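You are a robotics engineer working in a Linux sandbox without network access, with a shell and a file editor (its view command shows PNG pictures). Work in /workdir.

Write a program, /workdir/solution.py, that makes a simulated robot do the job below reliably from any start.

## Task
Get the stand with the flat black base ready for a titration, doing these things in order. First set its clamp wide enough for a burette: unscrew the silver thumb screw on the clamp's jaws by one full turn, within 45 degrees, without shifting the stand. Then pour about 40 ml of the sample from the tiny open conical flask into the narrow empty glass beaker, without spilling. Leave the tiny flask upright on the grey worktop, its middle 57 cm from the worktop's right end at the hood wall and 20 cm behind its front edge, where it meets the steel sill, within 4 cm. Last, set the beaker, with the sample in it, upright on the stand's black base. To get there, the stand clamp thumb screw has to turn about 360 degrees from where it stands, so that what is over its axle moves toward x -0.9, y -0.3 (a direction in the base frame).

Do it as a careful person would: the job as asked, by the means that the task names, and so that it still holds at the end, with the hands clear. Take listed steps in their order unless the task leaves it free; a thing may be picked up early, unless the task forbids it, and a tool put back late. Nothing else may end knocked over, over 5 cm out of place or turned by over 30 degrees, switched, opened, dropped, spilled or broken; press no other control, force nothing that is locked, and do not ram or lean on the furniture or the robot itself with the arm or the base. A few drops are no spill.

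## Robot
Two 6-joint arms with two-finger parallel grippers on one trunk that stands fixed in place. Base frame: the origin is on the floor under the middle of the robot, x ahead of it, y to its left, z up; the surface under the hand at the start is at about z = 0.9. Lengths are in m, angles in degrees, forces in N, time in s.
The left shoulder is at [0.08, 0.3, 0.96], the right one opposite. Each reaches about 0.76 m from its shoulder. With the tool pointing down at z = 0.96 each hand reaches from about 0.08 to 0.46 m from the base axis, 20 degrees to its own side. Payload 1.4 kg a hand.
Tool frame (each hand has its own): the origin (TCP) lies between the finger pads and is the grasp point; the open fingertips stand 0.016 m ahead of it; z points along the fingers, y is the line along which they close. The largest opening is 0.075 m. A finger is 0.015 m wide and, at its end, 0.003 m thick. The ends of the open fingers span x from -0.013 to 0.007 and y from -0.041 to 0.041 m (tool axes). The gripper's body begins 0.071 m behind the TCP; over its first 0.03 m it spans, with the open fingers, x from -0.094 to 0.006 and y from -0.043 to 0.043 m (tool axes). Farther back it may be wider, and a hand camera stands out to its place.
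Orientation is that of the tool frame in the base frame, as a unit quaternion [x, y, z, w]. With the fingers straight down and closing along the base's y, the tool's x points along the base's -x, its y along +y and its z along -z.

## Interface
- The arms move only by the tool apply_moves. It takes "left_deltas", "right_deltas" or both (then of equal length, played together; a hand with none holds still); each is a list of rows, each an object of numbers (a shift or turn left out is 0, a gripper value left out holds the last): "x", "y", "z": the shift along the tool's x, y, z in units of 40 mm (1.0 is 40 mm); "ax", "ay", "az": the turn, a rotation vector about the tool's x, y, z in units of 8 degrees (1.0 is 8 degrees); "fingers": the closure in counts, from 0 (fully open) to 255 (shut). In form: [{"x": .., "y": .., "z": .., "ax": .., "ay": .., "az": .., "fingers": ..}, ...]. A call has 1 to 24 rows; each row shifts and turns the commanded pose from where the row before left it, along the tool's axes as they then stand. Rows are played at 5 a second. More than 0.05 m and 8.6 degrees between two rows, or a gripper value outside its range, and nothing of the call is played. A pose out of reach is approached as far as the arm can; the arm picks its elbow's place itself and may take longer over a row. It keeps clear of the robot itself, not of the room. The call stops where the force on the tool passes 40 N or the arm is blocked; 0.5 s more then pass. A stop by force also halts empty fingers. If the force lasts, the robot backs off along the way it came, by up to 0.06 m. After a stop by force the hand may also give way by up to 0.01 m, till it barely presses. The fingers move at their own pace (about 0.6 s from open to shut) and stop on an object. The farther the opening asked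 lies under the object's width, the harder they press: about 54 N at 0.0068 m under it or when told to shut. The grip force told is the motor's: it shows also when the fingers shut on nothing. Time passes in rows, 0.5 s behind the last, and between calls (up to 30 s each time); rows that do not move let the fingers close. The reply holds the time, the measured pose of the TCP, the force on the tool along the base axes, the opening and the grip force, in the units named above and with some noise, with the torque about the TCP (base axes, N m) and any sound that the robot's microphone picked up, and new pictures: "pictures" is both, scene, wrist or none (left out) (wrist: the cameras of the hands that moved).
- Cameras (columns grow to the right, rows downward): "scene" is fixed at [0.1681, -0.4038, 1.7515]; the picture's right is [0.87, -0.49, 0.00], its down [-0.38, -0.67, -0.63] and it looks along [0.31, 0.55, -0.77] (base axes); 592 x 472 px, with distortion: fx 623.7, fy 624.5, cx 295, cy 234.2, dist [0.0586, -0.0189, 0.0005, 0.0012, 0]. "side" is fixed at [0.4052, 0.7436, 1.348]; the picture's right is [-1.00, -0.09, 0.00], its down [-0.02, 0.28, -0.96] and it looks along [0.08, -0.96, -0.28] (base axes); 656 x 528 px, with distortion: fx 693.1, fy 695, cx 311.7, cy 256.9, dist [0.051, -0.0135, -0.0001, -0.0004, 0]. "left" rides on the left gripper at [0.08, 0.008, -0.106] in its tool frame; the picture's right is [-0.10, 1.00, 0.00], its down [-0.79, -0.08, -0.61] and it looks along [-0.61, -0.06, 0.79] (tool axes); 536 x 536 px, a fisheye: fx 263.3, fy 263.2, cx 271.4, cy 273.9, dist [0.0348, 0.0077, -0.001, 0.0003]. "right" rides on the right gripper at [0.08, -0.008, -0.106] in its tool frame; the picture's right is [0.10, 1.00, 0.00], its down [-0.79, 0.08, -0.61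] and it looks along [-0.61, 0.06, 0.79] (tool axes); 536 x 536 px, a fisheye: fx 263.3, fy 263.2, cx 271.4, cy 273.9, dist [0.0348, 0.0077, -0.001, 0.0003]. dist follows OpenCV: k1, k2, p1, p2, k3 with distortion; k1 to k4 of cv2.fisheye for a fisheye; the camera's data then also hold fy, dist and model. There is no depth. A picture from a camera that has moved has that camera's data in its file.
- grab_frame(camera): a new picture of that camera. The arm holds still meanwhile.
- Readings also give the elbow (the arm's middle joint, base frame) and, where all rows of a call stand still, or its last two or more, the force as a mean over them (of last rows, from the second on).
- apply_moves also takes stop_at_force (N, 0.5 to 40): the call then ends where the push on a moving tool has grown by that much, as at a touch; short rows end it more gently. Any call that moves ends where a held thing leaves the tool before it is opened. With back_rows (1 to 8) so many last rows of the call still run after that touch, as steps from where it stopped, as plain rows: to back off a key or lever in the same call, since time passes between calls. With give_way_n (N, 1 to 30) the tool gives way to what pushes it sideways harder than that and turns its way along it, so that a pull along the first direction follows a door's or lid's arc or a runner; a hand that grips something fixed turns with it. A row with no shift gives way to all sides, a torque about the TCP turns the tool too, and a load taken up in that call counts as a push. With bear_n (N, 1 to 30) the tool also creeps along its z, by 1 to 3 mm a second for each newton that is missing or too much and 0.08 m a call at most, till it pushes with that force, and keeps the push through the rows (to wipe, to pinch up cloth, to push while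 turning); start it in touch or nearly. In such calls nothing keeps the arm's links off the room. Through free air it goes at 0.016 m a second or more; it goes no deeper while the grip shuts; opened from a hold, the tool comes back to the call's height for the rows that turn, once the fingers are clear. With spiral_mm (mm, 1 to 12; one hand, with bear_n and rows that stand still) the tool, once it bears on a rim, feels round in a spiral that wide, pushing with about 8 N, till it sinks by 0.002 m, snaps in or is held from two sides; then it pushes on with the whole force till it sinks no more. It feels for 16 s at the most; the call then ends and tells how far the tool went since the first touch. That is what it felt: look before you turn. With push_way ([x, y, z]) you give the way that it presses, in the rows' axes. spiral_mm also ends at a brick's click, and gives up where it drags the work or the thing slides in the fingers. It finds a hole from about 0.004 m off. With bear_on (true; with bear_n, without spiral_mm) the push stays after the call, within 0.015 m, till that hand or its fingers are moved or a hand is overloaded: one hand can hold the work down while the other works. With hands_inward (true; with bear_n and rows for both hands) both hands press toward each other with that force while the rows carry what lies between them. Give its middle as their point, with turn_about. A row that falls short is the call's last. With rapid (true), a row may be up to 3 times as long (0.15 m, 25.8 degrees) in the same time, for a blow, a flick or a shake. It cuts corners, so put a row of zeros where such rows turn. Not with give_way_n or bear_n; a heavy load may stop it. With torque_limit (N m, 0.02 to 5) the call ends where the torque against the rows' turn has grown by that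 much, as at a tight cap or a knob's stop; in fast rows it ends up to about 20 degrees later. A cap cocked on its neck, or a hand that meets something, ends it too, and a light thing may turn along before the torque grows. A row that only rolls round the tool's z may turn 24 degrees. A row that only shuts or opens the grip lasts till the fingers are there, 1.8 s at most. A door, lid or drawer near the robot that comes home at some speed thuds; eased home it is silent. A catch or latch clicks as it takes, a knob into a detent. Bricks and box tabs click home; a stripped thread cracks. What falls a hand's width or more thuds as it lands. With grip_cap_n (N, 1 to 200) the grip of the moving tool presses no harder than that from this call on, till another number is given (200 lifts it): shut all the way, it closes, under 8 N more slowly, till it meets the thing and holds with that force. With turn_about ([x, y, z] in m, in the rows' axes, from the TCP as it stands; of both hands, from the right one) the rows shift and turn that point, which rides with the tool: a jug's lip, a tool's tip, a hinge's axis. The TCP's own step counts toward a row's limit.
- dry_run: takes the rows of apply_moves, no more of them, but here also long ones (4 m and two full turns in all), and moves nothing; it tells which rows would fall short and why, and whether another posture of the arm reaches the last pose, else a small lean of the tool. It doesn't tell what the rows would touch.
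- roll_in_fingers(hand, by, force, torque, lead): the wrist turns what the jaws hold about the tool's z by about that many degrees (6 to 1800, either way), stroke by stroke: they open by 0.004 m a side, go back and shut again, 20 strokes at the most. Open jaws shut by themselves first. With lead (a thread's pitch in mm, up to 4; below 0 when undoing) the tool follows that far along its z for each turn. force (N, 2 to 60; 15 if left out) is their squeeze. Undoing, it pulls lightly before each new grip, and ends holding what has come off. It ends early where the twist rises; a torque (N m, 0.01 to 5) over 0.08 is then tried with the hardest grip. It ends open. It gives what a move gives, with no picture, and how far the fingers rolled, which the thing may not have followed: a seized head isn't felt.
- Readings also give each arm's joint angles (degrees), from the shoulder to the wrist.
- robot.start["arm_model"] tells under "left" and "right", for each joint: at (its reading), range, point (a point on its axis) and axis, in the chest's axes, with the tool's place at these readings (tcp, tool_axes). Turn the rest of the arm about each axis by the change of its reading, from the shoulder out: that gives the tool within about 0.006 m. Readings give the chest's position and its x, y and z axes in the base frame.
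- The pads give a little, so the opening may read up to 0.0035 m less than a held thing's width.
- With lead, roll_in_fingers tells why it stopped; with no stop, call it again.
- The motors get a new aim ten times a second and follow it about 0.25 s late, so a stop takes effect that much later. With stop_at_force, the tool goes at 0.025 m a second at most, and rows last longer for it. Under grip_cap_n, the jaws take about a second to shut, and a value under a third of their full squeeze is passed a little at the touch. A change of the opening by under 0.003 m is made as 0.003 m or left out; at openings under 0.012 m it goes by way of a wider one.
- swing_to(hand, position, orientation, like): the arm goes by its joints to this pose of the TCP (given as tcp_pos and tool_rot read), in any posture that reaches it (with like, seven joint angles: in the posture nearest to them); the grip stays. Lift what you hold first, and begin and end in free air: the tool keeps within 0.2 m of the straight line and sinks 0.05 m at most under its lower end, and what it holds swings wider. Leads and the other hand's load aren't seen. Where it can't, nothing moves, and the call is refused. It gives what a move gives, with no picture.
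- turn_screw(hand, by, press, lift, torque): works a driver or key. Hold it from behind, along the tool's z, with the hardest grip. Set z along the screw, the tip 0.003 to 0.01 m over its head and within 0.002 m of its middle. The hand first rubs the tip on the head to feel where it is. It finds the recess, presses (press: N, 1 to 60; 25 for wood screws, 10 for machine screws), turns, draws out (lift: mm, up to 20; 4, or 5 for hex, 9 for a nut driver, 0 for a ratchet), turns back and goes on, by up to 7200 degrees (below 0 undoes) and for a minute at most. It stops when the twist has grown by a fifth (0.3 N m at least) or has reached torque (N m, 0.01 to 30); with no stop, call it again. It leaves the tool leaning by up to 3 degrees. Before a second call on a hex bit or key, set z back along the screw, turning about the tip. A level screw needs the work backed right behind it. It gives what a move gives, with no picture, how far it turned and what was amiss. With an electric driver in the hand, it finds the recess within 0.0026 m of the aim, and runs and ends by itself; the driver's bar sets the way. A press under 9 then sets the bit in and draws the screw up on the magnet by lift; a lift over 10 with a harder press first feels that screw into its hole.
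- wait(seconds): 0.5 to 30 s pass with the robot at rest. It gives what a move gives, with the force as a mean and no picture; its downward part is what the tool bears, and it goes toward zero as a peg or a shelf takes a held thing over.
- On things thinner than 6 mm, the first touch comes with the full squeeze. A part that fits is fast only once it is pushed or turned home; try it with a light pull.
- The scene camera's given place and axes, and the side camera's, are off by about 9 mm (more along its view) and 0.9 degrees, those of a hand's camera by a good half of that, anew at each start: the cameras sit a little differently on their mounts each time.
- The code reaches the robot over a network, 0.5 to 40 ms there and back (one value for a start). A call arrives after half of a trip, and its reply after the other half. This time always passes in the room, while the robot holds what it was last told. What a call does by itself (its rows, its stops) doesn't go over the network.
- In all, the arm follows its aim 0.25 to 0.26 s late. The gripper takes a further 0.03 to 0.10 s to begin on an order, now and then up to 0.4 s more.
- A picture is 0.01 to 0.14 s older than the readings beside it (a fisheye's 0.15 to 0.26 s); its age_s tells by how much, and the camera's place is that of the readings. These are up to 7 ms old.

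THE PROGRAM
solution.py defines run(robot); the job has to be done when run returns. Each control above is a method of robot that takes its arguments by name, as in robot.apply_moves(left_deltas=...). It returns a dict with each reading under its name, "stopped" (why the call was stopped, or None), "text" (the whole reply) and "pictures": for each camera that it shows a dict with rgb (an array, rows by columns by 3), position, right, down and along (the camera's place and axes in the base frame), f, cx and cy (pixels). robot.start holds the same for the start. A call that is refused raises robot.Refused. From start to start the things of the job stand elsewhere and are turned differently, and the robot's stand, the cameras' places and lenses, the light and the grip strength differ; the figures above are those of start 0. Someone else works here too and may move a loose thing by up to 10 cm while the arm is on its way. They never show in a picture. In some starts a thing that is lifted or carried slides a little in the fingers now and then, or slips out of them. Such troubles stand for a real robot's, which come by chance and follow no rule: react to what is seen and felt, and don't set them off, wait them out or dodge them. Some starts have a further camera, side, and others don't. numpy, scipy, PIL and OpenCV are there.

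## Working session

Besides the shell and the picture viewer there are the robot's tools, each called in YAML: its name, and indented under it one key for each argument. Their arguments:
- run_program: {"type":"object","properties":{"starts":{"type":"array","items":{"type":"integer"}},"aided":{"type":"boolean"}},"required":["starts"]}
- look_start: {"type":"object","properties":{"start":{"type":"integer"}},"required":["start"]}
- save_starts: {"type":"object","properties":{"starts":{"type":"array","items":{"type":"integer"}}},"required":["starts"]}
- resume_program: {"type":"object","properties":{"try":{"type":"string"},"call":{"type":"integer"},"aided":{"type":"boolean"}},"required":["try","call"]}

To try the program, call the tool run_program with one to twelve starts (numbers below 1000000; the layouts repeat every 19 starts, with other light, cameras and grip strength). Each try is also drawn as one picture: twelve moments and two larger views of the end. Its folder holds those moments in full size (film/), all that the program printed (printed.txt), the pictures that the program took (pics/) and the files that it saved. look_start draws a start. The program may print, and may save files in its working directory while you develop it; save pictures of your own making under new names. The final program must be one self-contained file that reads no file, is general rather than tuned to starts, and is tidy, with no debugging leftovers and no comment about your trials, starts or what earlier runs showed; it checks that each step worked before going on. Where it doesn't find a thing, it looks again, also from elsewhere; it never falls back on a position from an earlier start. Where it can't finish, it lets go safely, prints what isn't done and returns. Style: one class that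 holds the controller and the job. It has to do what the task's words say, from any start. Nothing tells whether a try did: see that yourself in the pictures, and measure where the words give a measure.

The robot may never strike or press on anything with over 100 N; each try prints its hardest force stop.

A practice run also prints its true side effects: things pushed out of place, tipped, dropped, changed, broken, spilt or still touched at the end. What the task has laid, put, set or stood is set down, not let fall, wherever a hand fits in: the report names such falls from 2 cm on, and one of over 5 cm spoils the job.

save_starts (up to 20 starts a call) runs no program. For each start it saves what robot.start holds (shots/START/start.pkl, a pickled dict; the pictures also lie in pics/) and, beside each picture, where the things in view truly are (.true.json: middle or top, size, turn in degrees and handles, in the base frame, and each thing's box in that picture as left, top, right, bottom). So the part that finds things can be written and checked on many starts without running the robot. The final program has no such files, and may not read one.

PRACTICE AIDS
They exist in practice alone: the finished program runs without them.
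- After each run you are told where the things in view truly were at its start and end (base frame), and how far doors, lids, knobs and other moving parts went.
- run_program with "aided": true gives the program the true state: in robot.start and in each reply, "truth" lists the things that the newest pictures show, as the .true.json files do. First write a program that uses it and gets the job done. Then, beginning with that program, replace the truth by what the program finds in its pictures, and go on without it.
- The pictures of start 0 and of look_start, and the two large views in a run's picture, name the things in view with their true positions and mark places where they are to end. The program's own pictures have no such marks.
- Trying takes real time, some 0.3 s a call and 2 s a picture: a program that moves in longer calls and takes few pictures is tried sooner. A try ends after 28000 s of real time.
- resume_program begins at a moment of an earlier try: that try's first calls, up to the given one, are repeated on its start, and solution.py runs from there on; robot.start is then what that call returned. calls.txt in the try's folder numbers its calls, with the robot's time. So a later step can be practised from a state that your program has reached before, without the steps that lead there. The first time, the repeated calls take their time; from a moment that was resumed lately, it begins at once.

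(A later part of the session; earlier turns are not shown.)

```bash
cd /workdir; sed -n 1,430p solution.py
```

```text
"""Gets the retort stand ready for a titration: opens its clamp, pours the sample and sets out the glassware.

The joint readings are some degrees off, so the hand cameras first calibrate both arms from overlapping pictures.
Everything else is found by fitting outlines of known size to those cameras' pictures. The right hand turns the
thumb screw, and the left hand handles the glassware. Lengths are in m and angles in degrees, unless noted.
"""
import copy
from types import SimpleNamespace as Record

import cv2
import numpy as np
from scipy import ndimage, optimize, spatial
from scipy.spatial.transform import Rotation

X, Y, Z = np.eye(3)


# ---- Geometry

def unit(v):
    v = np.asarray(v, float)
    return v / np.maximum(np.linalg.norm(v, axis=-1, keepdims=True), 1e-12)


def rot(vector):
    """The rotation matrix of a rotation vector (rad)."""
    return cv2.Rodrigues(np.asarray(vector, float))[0]


def rotvec(matrix):
    return Rotation.from_matrix(matrix).as_rotvec()


def turn(axis, degrees):
    return rot(np.asarray(axis, float) * np.radians(degrees))


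def nearest_half_turn(angle, near):
    """The angle, give or take half turns, that lies closest to near."""
    return angle + 180 * round((near - angle) / 180)


def aim(yaw, pitch, roll=0.0):
    """Tool axes for fingers that point along yaw and dip by pitch; unrolled, the camera hangs below."""
    return turn(Z, yaw) @ turn(Y, pitch + 90) @ turn(Z, roll)


def grid(*axes):
    return np.stack(np.meshgrid(*axes, indexing="ij"), -1).reshape(-1, len(axes))


def span(reach, step):
    count = round(reach / step)
    return np.arange(-count, count + 1) * step


def box(low, high, step):
    """Points, at most step apart, that fill a box."""
    return grid(*[np.linspace(a, b, 1 + int(np.ceil((b - a) / step))) for a, b in zip(low, high)])


def circle(radius, angles):
    """Points and directions on a level circle round the origin, at these angles (rad)."""
    outward = np.column_stack([np.cos(angles), np.sin(angles), 0 * angles])
    return radius * outward, np.cross(Z, outward)


def along_line(corners, step):
    """Points and directions, about step apart, on the straight pieces between the corners."""
    points, ways = [], []
    for a, b in zip(corners[:-1], corners[1:]):
        count = max(1, round(np.linalg.norm(b - a) / step))
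        points.append(a + np.outer((np.arange(count) + 0.5) / count, b - a))
        ways.append(np.tile(unit(b - a), (count, 1)))
    return np.vstack(points), np.vstack(ways)


def eased(seconds):
    """Shares of a way, one to a row, that start and end gently."""
    count = max(1, int(np.ceil(5 * seconds)))
    return (1 - np.cos(np.pi * np.arange(1, count + 1) / count)) / 2


def between(first, last, shares):
    """Poses on the straight way from one pose to another."""
    (p0, R0), (p1, R1) = first, last
    return [(p0 + share * (p1 - p0), R0 @ rot(share * rotvec(R0.T @ R1))) for share in shares]


# ---- Pictures of the hands' fisheye cameras

def make_view(picture):
    axes = np.column_stack([picture["right"], picture["down"], picture["along"]])
    rgb = np.asarray(picture["rgb"])
    return Record(rgb=rgb, grey=rgb.astype(np.float32).mean(2),
                  p=np.array(picture["position"], float), R=Rotation.from_matrix(axes).as_matrix(),
                  f=np.array([picture["f"], picture["fy"]]), c=np.array([picture["cx"], picture["cy"]]),
                  lens=[*picture["dist"][3::-1], 1])


def placed(view, p, R):
    """The same picture, taken to be from another pose."""
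    other = copy.copy(view)
    other.p, other.R = p, R
    return other


def project(view, points):
    local = (np.asarray(points, float) - view.p) @ view.R
    radius = np.hypot(local[..., 0], local[..., 1]) + 1e-12
    angle = np.arctan2(radius, local[..., 2])
    return local[..., :2] * (angle * np.polyval(view.lens, angle ** 2) / radius)[..., None] * view.f + view.c


def bearings(view, pixels):
    """Unit rays through the pixels, in the camera's axes."""
    flat = (np.asarray(pixels, float) - view.c) / view.f
    angle = radius = np.linalg.norm(flat, axis=-1, keepdims=True)
    for _ in range(10):
        angle = radius / np.polyval(view.lens, angle ** 2)
    return np.concatenate([unit(flat) * np.sin(angle), np.cos(angle)], -1)


def sample(image, pixels, outside=np.nan):
    return ndimage.map_coordinates(image, [pixels[..., 1], pixels[..., 0]], order=1, cval=outside)


def trace(view, points, ways):
    """Pixels of an outline and its normals there, which point to the right of the way it runs."""
    pixels = project(view, points)
    ahead = unit(project(view, points + 1e-4 * ways) - pixels)
    return pixels, np.stack([-ahead[..., 1], ahead[..., 0]], -1)


def step_across(image, pixels, normals, half=1.0):
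    """How much brighter the image is on the normals' side; zero where it is unknown."""
    return np.nan_to_num(sample(image, pixels + half * normals) - sample(image, pixels - half * normals))


def snap_to_edges(image, pixels, normals, reach):
    """The strongest step within reach along each normal: its pixel and its height."""
    offsets = span(reach, 0.25)
    steps = step_across(image, pixels[:, None] + offsets[:, None] * normals[:, None], normals[:, None])
    steps = ndimage.gaussian_filter1d(steps, 2.0, axis=1, mode="nearest")
    best = steps.argmax(1)
    inner = (best > 0) & (best < len(offsets) - 1)
    return pixels + offsets[best, None] * normals, np.maximum(steps.max(1), 0) * inner


def edge_likeness(view, pixels, normals):
    """Between 0 and 1: how clearly the picture has an edge at each pixel, square to its normal."""
    across = step_across(view.grey, pixels, normals)
    along = step_across(view.grey, pixels, normals[..., ::-1] * [1, -1])
    return across ** 2 / (across ** 2 + 3 * along ** 2 + 15 ** 2)


def edge_maps(view, blur):
    """How clearly the picture has an edge near each pixel, for each of twelve directions of its normal."""
    down, right = (np.nan_to_num(ndimage.gaussian_filter(view.grey, 0.9, order=order)) for order in ((1, 0), (0, 1)))
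    maps = []
    for angle in np.arange(12) * np.pi / 12:
        across, along = right * np.cos(angle) + down * np.sin(angle), down * np.cos(angle) - right * np.sin(angle)
        maps.append(cv2.GaussianBlur(across ** 2 / (across ** 2 + 6 * along ** 2 + 1.5 ** 2), (0, 0), blur))
    return np.pad(np.array(maps) - np.mean(maps, 0), ((0, 0), (1, 1), (1, 1)))


def top_view(views, xs, ys, height):
    """The colours of a level plane, as the median over the views."""
    points, layers = grid(xs, ys, [height]).reshape(len(xs), len(ys), 3), []
    for view in views:
        pixels = project(view, points)
        colours = np.stack([sample(np.float32(band), pixels) for band in np.moveaxis(view.rgb, 2, 0)], -1)
        layers.append(np.where(np.isnan(sample(view.grey, pixels))[..., None], np.nan, colours))
    return np.ma.median(np.ma.masked_invalid(layers), 0).filled(np.nan)


def describe(view):
    """Adds the rays and the looks of the picture's features to the view."""
    even = cv2.createCLAHE(2, (4, 4)).apply(view.rgb.mean(2).astype(np.uint8))
    finder = cv2.SIFT_create(3000, contrastThreshold=0.015, enable_precise_upscale=True)
    spots, looks = finder.detectAndCompute(even, None)
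    view.rays = bearings(view, [spot.pt for spot in spots])
    view.looks = np.sqrt(looks / np.maximum(looks.sum(1, keepdims=True), 1))


def match_features(a, b, gate):
    """Pairs of features that look alike and lie within gate (rad) of each other's epipolar plane."""
    rays_a, rays_b = a.rays @ a.R.T, b.rays @ b.R.T
    planes = unit(np.cross(b.p - a.p, rays_a)).astype(np.float32)
    likeness = (a.looks @ b.looks.T) * (np.abs(planes @ rays_b.T.astype(np.float32)) < gate)
    i, j = np.arange(len(rays_a)), likeness.argmax(1)
    best, mutual = likeness[i, j], likeness.argmax(0)[j] == i
    likeness[i, j] = 0
    good = mutual & (best > 0.88) & (1 - best < 0.6 * (1 - likeness.max(1)))
    if a.hand == b.hand:  # what keeps its place in the picture is part of the hand
        good &= np.linalg.norm(a.rays - b.rays[j], axis=1) > 0.01
    return np.column_stack([i, j])[good]


# ---- The robot

HANDS = ("left", "right")
JOINTS = [0, 1, 3, 4, 5, 6]  # the readings that belong to moving joints
LIMIT_MARGINS = np.radians(np.column_stack([[0.3, 0.3, 16, 0.3, 0.3, 0.3], [-0.3] * 6]))
JOINT_LAG = np.radians([0.12, 0.6, 0.55, 0.6, 0.22, 0.25])  # from friction
JOINT_GIVE = np.radians([0.5, 0.5, 1.3, 2.2, 6.0, 8.0])  # per N m of a load
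LINK_MASSES = [1.2, 0.9, 0.45, 0.4, 0.8]  # kg
# An arm's errors: six joint offsets (rad), six joint compliances (rad per N m), turn and shift of its camera.
ERROR_MEAN = np.r_[np.zeros(6), np.radians([0, 0.04, 0.05, 0.55, 0.55, 0.55]), np.zeros(6)]
ERROR_SPREAD = np.r_[np.radians([1.5] * 6 + [0.01, 0.02, 0.04, 0.15, 0.25, 0.3] + [0.4] * 3), [0.008] * 3]

# The hand in its tool frame; a finger is given as it stands when shut.
OPEN = 0.075
FINGER_OUTLINE = np.array([[7, 21.5, -49.2], [7, 6.4, -12.9], [5.3, 2.5, 16], [5.3, 0, 16],
                           [-7.7, 0, 16], [-37.2, 0.6, -22]]) / 1000
FINGER_PARTS = (np.array([[6, 0, 16], [6, 3, 16], [-7, 0, 16], [7, 0, -13], [7, 7, -13], [-31, 0, -13]]) / 1000,
                np.array([[7, 0, -13], [7, 7, -13], [-31, 0, -13], [7, 23, -50], [7, 0, -70], [7, 23, -70],
                          [-90, 0, -65]]) / 1000)
GRIPPER_BODY = grid([-0.09, 0.008], [-0.045, 0.045], [-0.056, -0.16])
HAND_BULK = np.vstack([box([-0.094, -0.043, -0.101], [0.006, 0.043, -0.071], 0.035),  # body
                       box([-0.08, -0.03, -0.22], [0.015, 0.03, -0.13], 0.05),  # wrist
                       box([0.068, -0.008, -0.128], [0.1, 0.024, -0.1], 0.04)])  # left camera

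# Where the left hand looks from at first, and mirrored the right one: x, y, z, yaw, pitch, roll.
SURVEY = np.array([[0.33, 0.27, 1.12, 0, 55, 0], [0.38, 0.20, 1.20, -15, 25, 35],
                   [0.40, 0.12, 1.16, -30, 35, 70], [0.36, 0.06, 1.12, -45, 45, 0],
                   [0.42, 0.10, 1.10, -25, 60, -20], [0.40, 0.05, 1.20, -15, 35, -60],
                   [0.36, 0.12, 1.24, -35, 10, -20], [0.30, 0.20, 1.18, -35, 45, 0]])

# ---- The things; the stand's parts are given from the middle of its base's top

WORKTOP = 0.9
MAP_CELL = 0.003
BASE_HEIGHT = 0.018
BASE_TOP = np.array([0.0915, 0.0577, 0.0])  # half length, half width, depth under the top
BASE_FOOT = np.array([0.0974, 0.064, 0.013])
STAND_PARTS = np.vstack([box([-0.02, -0.04, 0.179], [0.04, -0.005, 0.203], 0.01),  # jaws
                         box([0.04, -0.03, 0.17], [0.09, 0.025, 0.21], 0.01),  # boss
                         box([0.057, -0.003, 0], [0.071, 0.011, 0.45], 0.014)])  # rod
WING_ON_STAND = np.array([0.0325, -0.029, 0.193])  # the thumb screw's flat head
WING = np.array([0.0088, 0.0048, 0.0012])  # half length, half width along the axle, half thickness

# A glass: its outside as (radius, height); rings as (radius, height, degrees to either side that show); the edges
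# that tell how high it hangs in the fingers, with the lead that a lower fit needs to count as a slide; and its
# grip: the fingers' dip, the height at which they hold, that point in the tool, and the way to it (back, up).
FLASK = Record(name="flask", height=0.105, weight=1.1,
               profile=np.array([[27, 1], [30.7, 5], [32, 11], [31, 17], [11, 84], [11, 99]]) / 1000,
               rings=((0.0118, 0.1025, 180), (0.03, 0.007, 60)),
               hanging=Record(profile=np.array([[31, 17], [21, 50]]) / 1000, lead=0.06,
                              rings=((0.013, 0.105, 80), (0.03, 0.007, 65), (0.0295, 0.004, 70))),
               pitch=25.0, grip_height=0.089, in_tool=np.array([-0.004, 0, 0.006]), way_in=(0.025, 0.045),
               opening=0.06, width=0.025, force=30.0)
BEAKER = Record(name="beaker", height=0.081, weight=1.0,
                profile=np.array([[28.7, 4], [28.7, 76]]) / 1000,
                rings=((0.0318, 0.0815, 180), (0.0283, 0.003, 80)),
                hanging=Record(profile=np.array([[28.7, 4], [28.7, 20]]) / 1000, lead=-0.02,
                               rings=((0.0318, 0.0815, 180), (0.027, 0.001, 70), (0.0285, 0.003, 70))),
                pitch=30.0, grip_height=0.049, in_tool=np.array([-0.004, 0, 0.004]), way_in=(0.065, 0.012),
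                opening=OPEN, width=0.06, force=20.0)
FLASK_LIP = 0.0135  # radius
BEAKER_BORE = 0.0275  # radius
BEAKER_SCALE = np.array([[0.0044, 0.0524], [0, 120]])  # heights and the ml that its marks give

# ---- The job

STEPS = UNSCREW, POUR, PLACE_FLASK, PLACE_BEAKER = (
    "unscrewing the clamp", "pouring the sample", "placing the flask", "placing the beaker")

FULL_TURN = 360.0
SCREW_TOP_MOVES = unit([-0.92, -0.31, 0])
MOST_STROKES = 16
LOWEST_PADS = 30.0  # the pads' angle round the axle at which a stroke starts at the earliest
WIDEST_SWING = 64.0  # up to which a pinch surely swings the wing the short way
SLANT = 40.0  # between the fingers and the screw's axle
WING_IN_TOOL = np.array([-0.004, 0.0, 0.0105])
WING_OPENING = 0.03
WING_SHORT = 0.0175  # an opening a little under the wing's length
WING_FORCE = 12.0  # N

DOSE = 40.0  # ml
# The way of the flask's lip: the tilt, its distance before the beaker's middle and its height.
LIP_WAY = np.array([[0, 0.072, 0.132], [25, 0.04, 0.13], [50, 0.01, 0.118], [75, 0.01, 0.105]])
DRY_TILT, FIRST_TILT, LAST_TILT = 50.0, 62.0, 108.0
CARRY_HEIGHT = 0.024
FLASK_FROM_CORNER = np.array([0.2, 0.57, 0.0])
BEAKER_ON_BASE = np.array([-0.024, -0.016, 0.0])


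class Trouble(Exception):
    """A step that did not work."""


class Mishap(Trouble):
    """A glass slipped or was moved, so the step begins anew."""


class TitrationSetup:
    """The controller of both arms and the job. A pose is a place p with axes R, in the base frame."""

    def __init__(self, robot):
        self.robot = robot
        self.reading = dict(robot.start)
        self.arms = {hand: self.model_arm(hand) for hand in HANDS}
        self.views, self.pairs, self.calibrated = [], [], False
        self.base = None  # the middle of the top of the stand's base, and its yaw (rad)
        self.corner = self.surroundings = None
        self.axle = self.wing = self.stroke = None
        self.deeper = 0.0  # how much farther the fingers go in to get hold of the screw
        self.feet = {}  # where each glass stands, by its name
        self.least_likeness = 0.15  # for a glass to count as seen at its place
        self.reached_for = self.held = None
        self.hold, self.slid = None, False  # the held glass's foot in the tool frame
        self.poured, self.tilt = 0.0, 0.0
        self.done = set()

    # ---- Arm model

    def model_arm(self, hand):
        model, chest = self.reading["arm_model"][hand], np.array(self.reading["chest position"])
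        return Record(home=np.radians(model["at"])[JOINTS], limits=np.radians(model["range"])[JOINTS] + LIMIT_MARGINS,
                      axes=unit(np.array(model["axis"])[JOINTS]), points=np.array(model["point"])[JOINTS] + chest,
                      tcp=np.array(model["tcp"]) + chest,
                      R=Rotation.from_matrix(np.transpose(model["tool_axes"])).as_matrix(),
                      command=self.read_pose(hand), errors=ERROR_MEAN.copy(), allowance=np.zeros(3), load=0.0,
                      mount=None, prior=None, prior_weight=None)

    def read_pose(self, hand):
        return (np.array(self.reading[hand + "_tcp_pos"]),
                Rotation.from_quat(self.reading[hand + "_tool_rot"]).as_matrix())

    def read_joints(self, hand):
        return np.radians(self.reading[hand + "_joint angles"])[JOINTS]

    def chain(self, hand, q):
        """The tool's place and axes at these joint angles (rad), and a point on each joint's axis with that axis."""
        arm, R, shift, points, axes = self.arms[hand], np.eye(3), np.zeros(3), [], []
        for axis, point, angle in zip(arm.axes, arm.points, q - arm.home):
            points.append(R @ point + shift)
            axes.append(R @ axis)
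            R = R @ rot(axis * angle)
            shift = points[-1] - R @ point
        return R @ arm.tcp + shift, R @ arm.R, np.array(points), np.array(axes)

    def joint_step(self, hand, q, p, R, lever, damping):
        """A damped step of the joints toward the pose, and the miss before it; lever weighs turns against shifts."""
        place, axes_now, points, axes = self.chain(hand, q)
        miss = np.r_[p - place, lever * rotvec(R @ axes_now.T)]
        slope = np.vstack([np.cross(axes, place - points).T, lever * axes.T])
        return np.linalg.solve(slope.T @ slope + damping * np.eye(6), slope.T @ miss), np.linalg.norm(miss)

    def solve_joints(self, hand, p, R, q, shift=0.0):
        limits = self.arms[hand].limits.T + shift + np.radians([[-2], [2]])
        for _ in range(60):
            step, miss = self.joint_step(hand, q, p, R, 0.2, 1e-4)
            if miss < 2e-5:
                return q
            q = np.clip(q + step * min(1, 0.4 / np.abs(step).max()), *limits)
        raise Trouble(f"the {hand} hand does not reach {np.round(p, 3)}")

    def exact_joints(self, hand):
        """Joint angles refined by the finer reading of the tool's pose."""
        q = self.read_joints(hand)
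        return q + self.joint_step(hand, q, *self.read_pose(hand), 0.1, 0.03)[0]

    def gravity_torques(self, hand, q):
        p, R, points, axes = self.chain(hand, q)
        centres = np.vstack([(points[1:4] + points[2:5]) / 2, points[4], p + R @ [-0.044, 0, -0.11]])
        weights = np.outer(LINK_MASSES, -9.81 * Z)
        return np.array([axes[j] @ np.cross(centres - points[j], weights)[max(j - 1, 0):].sum(0) for j in range(6)])

    def bend(self, hand, q):
        """By how much the links stand off the angles that the motors read."""
        errors = self.arms[hand].errors
        return errors[:6] + errors[6:12] * self.gravity_torques(hand, q)

    def droop(self, hand, q):
        """By how much the motors trail their command under what the hand carries."""
        p, _, points, axes = self.chain(hand, q)
        return self.arms[hand].load * JOINT_GIVE * np.cross(axes, p - points)[:, 2]

    def modelled_pose(self, hand, q):
        return self.chain(hand, q + self.bend(hand, q))[:2]

    def pose(self, hand):
        """Where the tool truly is: the readings, corrected by the calibration."""
        return self.modelled_pose(hand, self.exact_joints(hand))

    def motor_angles(self, hand, p, R, near):
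        """The joint readings at which the tool truly has this pose."""
        bend = self.bend(hand, near)
        q = self.solve_joints(hand, p, R, near + bend, shift=bend)
        return q - self.bend(hand, q - bend)

    def reaches(self, hand, poses, spare=-3.0):
        """Whether the arm gets through the poses with so many degrees to spare in each joint."""
        q, (low, high) = self.read_joints(hand), self.arms[hand].limits.T
        for pose in poses:
            try:
                q = self.motor_angles(hand, *pose, q)
            except Trouble:
                return False
            if np.degrees(np.minimum(q - low, high - q)).min() < spare:
                return False
        return True

    # ---- Motion

    def call(self, control, **arguments):
        reply = getattr(self.robot, control)(**arguments)
        self.reading.update(reply)
        return reply

    def play(self, hand, poses, **options):
        """Commands the poses, given as the motors read them, in rows. Tells whether all were played."""
        arm, steps = self.arms[hand], []
        p0, R0 = arm.command
        for p, R in poses:
            shift, twist = p - p0, rotvec(R0.T @ R)
            count = 1 + int(max(np.linalg.norm(shift) / 0.048, np.degrees(np.linalg.norm(twist)) / 8.4))
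            for _ in range(count):
                row = np.r_[R0.T @ shift / 0.04, np.degrees(twist) / 8] / count
                p0, R0 = p0 + shift / count, R0 @ rot(twist / count)
                steps.append((dict(zip(("x", "y", "z", "ax", "ay", "az"), map(float, row))), (p0, R0)))
        for first in range(0, len(steps), 24):
            rows, reached = zip(*steps[first:first + 24])
            reply = self.call("apply_moves", **{hand + "_deltas": list(rows)}, **options)
            if reply["stopped"] or "out of reach" in reply["text"]:
                arm.command = self.read_pose(hand)
                return False
            arm.command = reached[-1]
```

```bash
cd /workdir; sed -n 430,850p solution.py
```

```text
            arm.command = reached[-1]
        return True

    def follow(self, hand, poses, **options):
        """Takes the tool through true poses. Each joint's command leads it by as much as friction holds it back."""
        arm, q, commands = self.arms[hand], self.exact_joints(hand), []
        lead = self.solve_joints(hand, *arm.command, q) - q - self.droop(hand, q)
        for p, R in poses:
            wanted = self.motor_angles(hand, p, R, q)
            q, lead = wanted, np.clip(lead + 4 * (wanted - q), -JOINT_LAG, JOINT_LAG)
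            commands.append(self.chain(hand, np.clip(q + lead + self.droop(hand, q), *arm.limits.T))[:2])
        return self.play(hand, commands + commands[-1:], **options)

    def move(self, hand, p, R=None, speed=0.12, spin=24.0):
        """Takes the tool straight to a true pose, starting and ending gently."""
        p0, R0 = self.pose(hand)
        R = R0 if R is None else R
        shares = eased(max(np.linalg.norm(p - p0) / speed, np.degrees(np.linalg.norm(rotvec(R0.T @ R))) / spin))
        if not self.follow(hand, between((p0, R0), (p, R), shares)):
            raise Trouble(f"the {hand} arm was stopped on its way")

    def approach(self, hand, before, p, R, within):
        """Comes to a pose from a place before it. Friction makes small corrections jerky, so a miss means a new run."""
        arm = self.arms[hand]
        for _ in range(3):
            if not self.reaches(hand, [(before + arm.allowance, R), (p + arm.allowance, R)]):
                arm.allowance = np.zeros(3)
            self.move(hand, before + arm.allowance, R)
            self.move(hand, p + arm.allowance, R, speed=0.035)
            miss = p - self.pose(hand)[0]
            arm.allowance = np.clip(arm.allowance + 0.6 * miss, -0.005, 0.005)
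            if np.linalg.norm(miss) < within:
                break

    def park(self, hand):
        self.move(hand, np.array([0.25, 0.3 if hand == "left" else -0.3, 1.12]), aim(0, 55))

    def set_opening(self, hand, width, **options):
        row = {"fingers": float(np.clip(255 * (1 - width / OPEN), 0, 255))}
        if self.call("apply_moves", **{hand + "_deltas": [row]}, **options)["stopped"]:
            self.arms[hand].command = self.read_pose(hand)
        return self.reading[hand + "_grip_width"]

    def grip(self, hand, force, narrowest=0.0):
        """Shuts the fingers with this force and tells how wide they stay."""
        width = self.set_opening(hand, narrowest, grip_cap_n=force)
        for _ in range(6):
            before, width = width, self.call("wait", seconds=0.5)[hand + "_grip_width"]
            if before - width < 0.0005 and self.reading[hand + "_grip_force"] > force / 2:
                break
        return width

    # ---- Cameras and calibration

    def camera_pose(self, hand, p, R):
        arm = self.arms[hand]
        return p + R @ (arm.mount[0] + arm.errors[15:]), R @ rot(arm.errors[12:15]) @ arm.mount[1]

    def look(self, hand):
        """A picture of the hand's camera, at its true place once the arms are calibrated."""
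        self.call("wait", seconds=0.5)
        view = make_view(self.call("grab_frame", camera=hand)["pictures"][hand])
        p, R = self.read_pose(hand)
        view.hand, view.q, view.opening = hand, self.exact_joints(hand), self.reading[hand + "_grip_width"]
        view.mount = R.T @ (view.p - p), R.T @ view.R
        if self.calibrated:
            view.p, view.R = self.camera_pose(hand, *self.pose(hand))
            self.blank_hand(view)
        return view

    def view_from(self, hand, poses):
        """Pictures from those of the poses that the hand reaches."""
        views = []
        for pose in poses:
            if self.reaches(hand, between(self.pose(hand), pose, np.linspace(0.2, 1, 5))):
                self.move(hand, *pose)
                views.append(self.look(hand))
        return views

    @staticmethod
    def finger_parts(opening):
        return [(part + opening / 2 * Y) * [1, side, 1] for part in FINGER_PARTS for side in (1, -1)]

    def blank_hand(self, view):
        """Marks as unknown what the hand itself hides and what lies outside the lens's circle."""
        own = placed(view, *self.camera_pose(view.hand, np.zeros(3), np.eye(3)))
        rows, columns = np.indices(view.grey.shape)
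        hidden = (np.hypot(columns - view.c[0], rows - view.c[1]) > 1.13 * view.f[0]).astype(np.uint8)
        for corners in [GRIPPER_BODY] + self.finger_parts(view.opening):
            edges = np.linspace(corners[:, None], corners, 6).reshape(-1, 3)
            cv2.fillConvexPoly(hidden, cv2.convexHull(np.int32(np.round(project(own, edges)))), 1)
        view.grey = np.where(cv2.dilate(hidden, np.ones((3, 3))), np.float32("nan"), view.grey)

    def fit_fingers(self, hand, views):
        """Finds the camera's true mount from the fingers' outline; keeps it and its weight for the adjustment."""
        arm, spread = self.arms[hand], ERROR_SPREAD[12:]
        arm.mount = (np.mean([view.mount[0] for view in views], 0),
                     Rotation.from_matrix([view.mount[1] for view in views]).mean().as_matrix())
        image, corners = np.mean([view.grey for view in views], 0), FINGER_OUTLINE + OPEN / 2 * Y
        sides = along_line(corners, 0.0015), along_line(corners[::-1] * [1, -1, 1], 0.0015)
        points, ways = (np.vstack(part) for part in zip(*sides))

        def seen(guess):
            return placed(views[0], arm.mount[0] + guess[3:], rot(guess[:3]) @ arm.mount[1])

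        def misses(guess, edges, normals, weights):
            return np.r_[((project(seen(guess), points) - edges) * normals).sum(1) * weights, guess / spread]

        shifts = grid(*[span(0.024, 0.002)] * 3)
        outlines = trace(seen(np.zeros(6)), points - shifts[:, None], ways)
        error = np.r_[0, 0, 0, shifts[step_across(ndimage.gaussian_filter(image, 2), *outlines, 2).mean(1).argmax()]]
        for reach in (6, 3, 2):
            pixels, normals = trace(seen(error), points, ways)
            edges, heights = snap_to_edges(image, pixels, normals, reach)
            fit = optimize.least_squares(misses, error, loss="soft_l1", x_scale=spread,
                                         args=(edges, normals, np.minimum(heights / 25, 1) / 0.6))
            error = fit.x
        arm.errors[12:] = error
        arm.prior = np.r_[ERROR_MEAN[:12], error]
        arm.prior_weight = np.diag(ERROR_SPREAD ** -2.0)
        arm.prior_weight[12:, 12:] = fit.jac.T @ fit.jac

    def adjust(self, tolerance):
        """One Gauss-Newton step on the cameras' poses and both arms' errors. Tells how many matches agree.

        Matched rays should meet, each camera should lie where its arm puts it, and the errors should be likely."""
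        views, size, agreeing = self.views, 6 * len(self.views) + 36, 0
        normal, pull = np.zeros((size, size)), np.zeros(size)
        for a, b, matches in self.pairs:
            first, second = views[a].rays[matches[:, 0]] @ views[a].R.T, views[b].rays[matches[:, 1]] @ views[b].R.T
            base, planes = views[b].p - views[a].p, np.cross(first, second)
            scale = np.sqrt((np.cross(base, first) ** 2 + np.cross(base, second) ** 2).sum(1) + 0.05 * base @ base)
            misses, by_shift = planes @ base / scale, planes - np.outer(planes @ unit(base), unit(base))
            slope = np.hstack([np.cross(first, np.cross(second, base)), -by_shift,
                               np.cross(second, np.cross(base, first)), by_shift]) / scale[:, None]
            weights, block = 1 / (1 + (misses / tolerance) ** 2) ** 2, np.r_[6 * a:6 * a + 6, 6 * b:6 * b + 6]
            normal[np.ix_(block, block)] += slope.T @ (slope * weights[:, None]) / tolerance ** 2
            pull[block] += slope.T @ (misses * weights) / tolerance ** 2
            agreeing += weights.sum()
        columns = {hand: slice(size - 36 + 18 * k, size - 18 + 18 * k) for k, hand in enumerate(HANDS)}
        trust = np.repeat([1 / np.radians(0.15), 1 / 0.001], 3)
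        for k, view in enumerate(views):
            p, R, points, axes = self.chain(view.hand, view.q + self.bend(view.hand, view.q))
            eye, eye_axes = self.camera_pose(view.hand, p, R)
            by_joint = np.vstack([axes.T, np.cross(axes, eye - points).T])
            slope = np.zeros((6, size))
            slope[:, 6 * k:6 * k + 6] = np.eye(6)
            slope[:, columns[view.hand]] = -np.hstack([by_joint, by_joint * self.gravity_torques(view.hand, view.q),
                                                       np.kron(np.eye(2), R)])
            slope *= trust[:, None]
            normal += slope.T @ slope
            pull += slope.T @ (trust * np.r_[rotvec(view.R @ eye_axes.T), view.p - eye])
        for hand, arm in self.arms.items():
            normal[columns[hand], columns[hand]] += arm.prior_weight
            pull[columns[hand]] += arm.prior_weight @ (arm.errors - arm.prior)
        step = -np.linalg.solve(normal, pull)
        for view, change in zip(views, step.reshape(-1, 6)):
            view.p, view.R = view.p + change[3:], rot(change[:3]) @ view.R
        for hand, arm in self.arms.items():
            arm.errors = arm.errors + step[columns[hand]]
        return agreeing

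    def tie_in(self, first, gate, tolerances):
        """Matches the views from the first on with those before and adjusts all. Tells how many matches agree."""
        views = self.views
        self.pairs = [pair for pair in self.pairs if pair[1] < first] + [
            (a, b, match_features(views[a], views[b], gate)) for b in range(first, len(views))
            for a in range(b) if np.linalg.norm(views[a].p - views[b].p) > 0.02]
        return [self.adjust(tolerance) for tolerance in tolerances][-1]

    def calibrate(self, views):
        """Works out the errors of both arms and their cameras; further views make them finer near their poses."""
        first = len(self.views)
        self.views += views
        for view in views:
            describe(view)
        if not self.calibrated:
            for hand in HANDS:
                self.fit_fingers(hand, [view for view in views if view.hand == hand])
            for view in views:
                view.p, view.R = self.camera_pose(view.hand, *self.modelled_pose(view.hand, view.q))
            self.tie_in(first, 0.16, np.geomspace(0.08, 0.004, 25))
        if self.tie_in(first, 0.025, np.geomspace(0.015, 0.003, 14)) < 500:
            raise Trouble("the hand cameras see too little to calibrate the arms")
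        self.calibrated = True
        for view in views:
            self.blank_hand(view)

    # ---- The stand and the worktop

    def on_stand(self, points):
        """Points given from the middle of the base's top, in the base frame of the robot."""
        return self.base[:3] + points @ rot(-self.base[3] * Z)

    def from_stand(self, points):
        return (points - self.base[:3]) @ rot(self.base[3] * Z)

    def on_ground(self, places):
        """The places, at the height of what lies under them: the stand's base or the worktop."""
        over_base = (np.abs(self.from_stand(places)) < BASE_TOP)[..., :2].all(-1, keepdims=True)
        return places * [1, 1, 0] + (self.base[2] - BASE_HEIGHT * ~over_base) * Z

    @staticmethod
    def base_outline(place, eye):
        """The outline of the stand's base from the eye; place is the middle of its top and its yaw."""
        axes, points, ways = rot(place[3] * Z), [], []
        for outward, way, reach in ((X, Y, 0.036), (Y, -X, 0.07), (-X, -Y, 0.036), (-Y, X, 0.07)):
            top, foot = (place[:3] + axes @ (outward * size - size * Z) for size in (BASE_TOP, BASE_FOOT))
            side_shows = (eye - top) @ np.cross(axes @ way, top - foot) > 0
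            points.append((foot if side_shows else top) + np.outer(np.linspace(-reach, reach, 16), axes @ way))
            ways.append(np.tile(axes @ way, (16, 1)))
        return np.vstack(points), np.vstack(ways)

    def fit_base(self, views, start):
        """Refines the base's place by its edges. Also tells which share of those in view was found."""
        place, slack = start, np.array([0.02, 0.02, 0.01, 0.1])

        def misses(guess, found):
            return np.concatenate([(guess - start) / slack] + [
                ((project(view, guess[:3] + local @ rot(-guess[3] * Z)) - edges) * normals).sum(1) * weights
                for view, local, edges, normals, weights in found])

        for reach in (8, 5, 3, 2):
            found, shown = [], 0
            for view in views:
                points, ways = self.base_outline(place, view.p)
                pixels, normals = trace(view, points, ways)
                edges, heights = snap_to_edges(view.grey, pixels, normals, reach)
                local = (points - place[:3]) @ rot(place[3] * Z)
                found.append((view, local, edges, normals, np.minimum(heights / 20, 1)))
                shown += np.isfinite(sample(view.grey, pixels)).sum()
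            place = optimize.least_squares(misses, place, loss="cauchy", x_scale=slack, args=(found,)).x
        return place, sum(weights.sum() for *_, weights in found) / max(shown, 30)

    def find_base(self, views):
        """Looks for a black plate of the base's size on the worktop. Gives its place, or None."""
        xs, ys, offsets = np.arange(0.25, 0.9, 0.004), np.arange(-0.6, 0.5, 0.004), span(0.14, 0.004)
        shade = np.log(np.nan_to_num(top_view(views, xs, ys, WORKTOP + 0.01).max(2), nan=80) + 10).astype(np.float32)
        cells, best = grid(offsets, offsets, [0]), (-np.inf, None)
        for yaw in np.radians(span(45, 3)):
            beyond = (np.abs(cells @ rot(yaw * Z)) - BASE_FOOT)[:, :2].max(1).reshape(len(offsets), -1)
            inside, around = beyond < -0.004, (beyond > 0.004) & (beyond < 0.02)
            contrast = cv2.filter2D(shade, -1, around / around.sum() - inside / inside.sum())
            i, j = np.unravel_index(contrast.argmax(), contrast.shape)
            best = max(best, (contrast[i, j], [xs[i], ys[j], WORKTOP + BASE_HEIGHT, yaw]))
        place, share = self.fit_base(views, np.array(best[1]))
        return place if best[0] > 0.4 and share > 0.4 else None

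    def stand_shows(self, views, least_share):
        """Whether the views show the stand's base at its known place."""
        place, share = self.fit_base(views, self.base)
        return share > least_share and np.linalg.norm(place[:2] - self.base[:2]) < 0.025

    def map_worktop(self, views):
        """Tells bare worktop by its hue, as it is round the stand's base, and notes what stands on it.

        Gives the corner where its front edge meets its right end, or None."""
        xs, ys = self.base[0] + np.arange(-0.3, 0.3, MAP_CELL), self.base[1] + np.arange(-0.8, 0.5, MAP_CELL)
        level, layers = self.base[2] - BASE_HEIGHT, []
        cells = grid(xs, ys, [level]).reshape(len(xs), len(ys), 3)
        from_base = (np.abs(self.from_stand(cells)) - BASE_FOOT)[..., :2].max(2)
        for hand in HANDS:
            colours = np.log([top_view([view], xs, ys, level) + 10 for view in views if view.hand == hand])
            hues = colours[..., 2] - colours[..., 0]
            layers += list(hues - np.nanmedian(hues[:, (from_base > 0.015) & (from_base < 0.05)]))
        odd = np.abs(ndimage.median_filter(np.ma.median(np.ma.masked_invalid(layers), 0).filled(1.0), 3))
        bare = ndimage.binary_opening(odd < 0.035, np.ones((3, 3)))
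        rows = np.flatnonzero(bare[:, np.abs(ys - self.base[1]) < 0.25].mean(1) > 0.4)
        if len(rows) == 0:
            return None
        front = rows[0]
        right = np.argmax(bare[front:].sum(0) * MAP_CELL > 0.03)
        if right < 15 or (odd[front:, right - 15] < 1).mean() < 0.3:  # what lies beyond that end was not in view
            return None
        taken = ndimage.binary_opening(odd > 0.06, np.ones((3, 3))) & (from_base > 0.025) & (cells[..., 0] > xs[front])
        taken = ndimage.binary_closing(taken, np.ones((5, 5)))
        depths = ndimage.distance_transform_edt(taken, (MAP_CELL / 3, MAP_CELL))
        heights = np.where(taken, 0.08 + 4 * depths, 0.01 * (from_base < 0))[::2, ::2]  # wide things count as tall
        things = [cells[::2, ::2][heights >= height] + height * Z for height in np.arange(0.005, 0.4, 0.015)]
        self.surroundings = spatial.KDTree(np.vstack(things + [self.on_stand(STAND_PARTS)]))
        return cells[front, right]

    def survey(self):
        """Calibrates the arms and finds the stand and the worktop's corner, from other places if it must."""
        for hand in HANDS:
            p = self.pose(hand)[0]
            self.move(hand, np.array([min(p[0], 0.33), p[1], 1.08]), aim(0, 65))
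        for shift in ([0, 0, 0], [-0.03, 0.03, 0.04], [-0.05, -0.03, 0.02]):
            views = []
            for hand, side in zip(HANDS, (1, -1)):
                poses = [((row[:3] + shift) * [1, side, 1], aim(*row[3:] * [side, 1, side])) for row in SURVEY]
                views += self.view_from(hand, poses)
                self.park(hand)
            self.calibrate(views)
            self.base = self.find_base(views)
            self.corner = None if self.base is None else self.map_worktop(views)
            if self.corner is not None:
                return
        raise Trouble("the stand or the worktop's edges were not found")

    # ---- Seeing the thumb screw

    def wing_outline(self, angle, eye):
        """The outline of the screw's wing from the eye, about its middle; at angle zero it stands upright."""
        axes, points, ways = turn(self.axle, angle) @ np.column_stack([Z, self.axle, np.cross(Z, self.axle)]), [], []
        for along, count in enumerate((10, 5, 1)):
            i, j = (along + 1) % 3, (along + 2) % 3
            for signs in grid([1, -1], [1, -1]):
                faces = axes[:, [i, j]] * signs
                if ((eye - self.wing) @ faces).prod() < 0:
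                    offsets = 0.9 * WING[along] * ((2 * np.arange(count) + 1) / count - 1)
                    points.append(faces @ WING[[i, j]] + np.outer(offsets, axes[:, along]))
                    ways.append(np.tile(axes[:, along], (count, 1)))
        return np.vstack(points), np.vstack(ways)

    def wing_scores(self, view, angles, reach):
        """How well the wing fits the picture, by angle and by its shift in half pixels (columns, rows).

        A fit close by counts too, at a small cost, since the camera's pose is a little uncertain."""
        offsets, near = span(reach, 0.5), span(2.5, 0.5)
        shifts, scores = grid(offsets, offsets)[:, None], []
        for angle in angles:
            points, ways = self.wing_outline(angle, view.p)
            pixels, normals = trace(view, self.wing + points, ways)
            scores.append(edge_likeness(view, pixels + shifts, normals).mean(1).reshape(len(offsets), -1))
        return ndimage.grey_dilation(np.array(scores), structure=-0.012 * np.add.outer(near ** 2, near ** 2)[None])

    def locate_wing(self, views, reach):
        """Searches round the expected place for the wing. Gives its middle, its angle and how well it fits."""
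        angles, shifts = np.arange(0, 180, 5), grid(*[span(reach, 0.0005)] * 3)
        total = np.zeros((len(angles), 1)) - 0.03 * (shifts ** 2).sum(1) / reach ** 2
        for view in views:
            moved = project(view, self.wing + shifts) - project(view, self.wing)
            pixels = np.ceil(np.abs(moved).max())
            columns, rows = np.int32(np.round(2 * (moved + pixels))).T
            total += self.wing_scores(view, angles, pixels)[:, columns, rows] / len(views)
        angle, shift = np.unravel_index(total.argmax(), total.shape)
        return self.wing + shifts[shift], angles[angle], total.max()

    def view_screw(self, back):
        first, _, last = self.stroke.angles
        return self.view_from("right", [self.stroke_pose(angle, back) for angle in np.linspace(last, first, 3)])

    def survey_screw(self):
        """Looks at the screw from afar and from near, and tells the wing's angle. Seeks the stand anew if it must."""
        for again, reach in enumerate((0.008, 0.012, 0.012)):
            if again:
                self.leave_screw()
                self.survey()
                self.expect_screw()
            self.stand_by_screw()
            self.set_opening("right", OPEN)
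            views = self.view_from("right", [self.screw_pose(rise, rise, 0.075, 80) for rise in (54, 76, 98)])
            if not self.stand_shows(views, 0.55):
                continue
            views += self.view_screw(0.04)
            self.calibrate(views)
            self.set_opening("right", WING_OPENING)
            middle, angle, score = self.locate_wing(views, reach)
            if score > 0.42:
                self.wing = middle
                self.plan_stroke()
                return angle
        raise Trouble("the thumb screw was not found")

    # ---- Turning the thumb screw

    def screw_pose(self, angle, rise, back, slant=SLANT):
        """The tool's pose with the wing between its pads, or drawn back from there along them.

        The hand stands rise degrees round the axle and is rolled so that the pads stand at the angle."""
        y = np.cross(self.axle, turn(self.axle, rise) @ Z)
        z = -turn(y, slant) @ self.axle
        roll = np.arctan(np.tan(np.radians(rise - angle)) / np.cos(np.radians(slant)))
        R = np.column_stack([np.cross(y, z), y, z]) @ rot(roll * Z)
        return self.wing - R @ WING_IN_TOOL + back * (turn(self.axle, angle) @ Z + 0.12 * self.axle), R

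    def stroke_pose(self, angle, back=0.0, further=0.0):
        """The stroke's pose at this angle of the pads; further turns it on about the axle with no change of roll."""
        rise = np.interp(angle, self.stroke.angles, self.stroke.rises)
        return self.screw_pose(angle + further, rise + further, back - self.deeper)

    def expect_screw(self):
        """Takes the screw to be where the stand's place puts it."""
        self.axle = rot(self.base[3] * Z) @ np.cross(Z, SCREW_TOP_MOVES)
        self.wing = self.on_stand(WING_ON_STAND)
        self.plan_stroke()

    def plan_stroke(self):
        """Plans a stroke as long as the arm reaches: the pads' angles and the hand's rises from start to end."""
        def in_reach(angle, rise):
            poses = [self.screw_pose(angle, rise, back) for back in (0.04, -0.004)]
            return self.reaches("right", [(p + extra * X, R) for p, R in poses for extra in (0, 0.003)], spare=2.0)

        starts = [rise for rise in range(54, 70) if in_reach(LOWEST_PADS, rise)]
        ends = [(angle, rise) for angle, rise in grid(range(110, 123, 2), range(89, 102, 2)) if in_reach(angle, rise)]
        if not starts or not ends:
            raise Trouble("the right hand does not reach round the thumb screw")
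        last, top = max(ends)
        self.stroke = Record(angles=(41, top - 9, last), rises=(starts[0], top - 7, top))

    def stand_by_screw(self):
        self.move("right", *self.screw_pose(60, 60, 0.14, 80))

    def leave_screw(self):
        self.set_opening("right", WING_OPENING)
        self.stand_by_screw()
        self.park("right")

    def make_stroke(self, angle, wanted):
        """Pinches the wing and turns it one stroke, by what is wanted at the most. Tells the least and most it went.

        A pinch swings the wing flat to the pads. Where it might swing either way, it is taken by its ends, and the
        fingers stay so wide that it cannot swing far."""
        angles, rises = self.stroke.angles, self.stroke.rises
        angle = (angle - angles[0] + WIDEST_SWING) % 180 + angles[0] - WIDEST_SWING
        by_ends = angle > angles[-1] - 10
        if by_ends:
            start = np.clip(angle - 90, LOWEST_PADS, angles[0])
            swing, room, narrowest = 6, rises[-1] - rises[0], WING_SHORT
        else:
```

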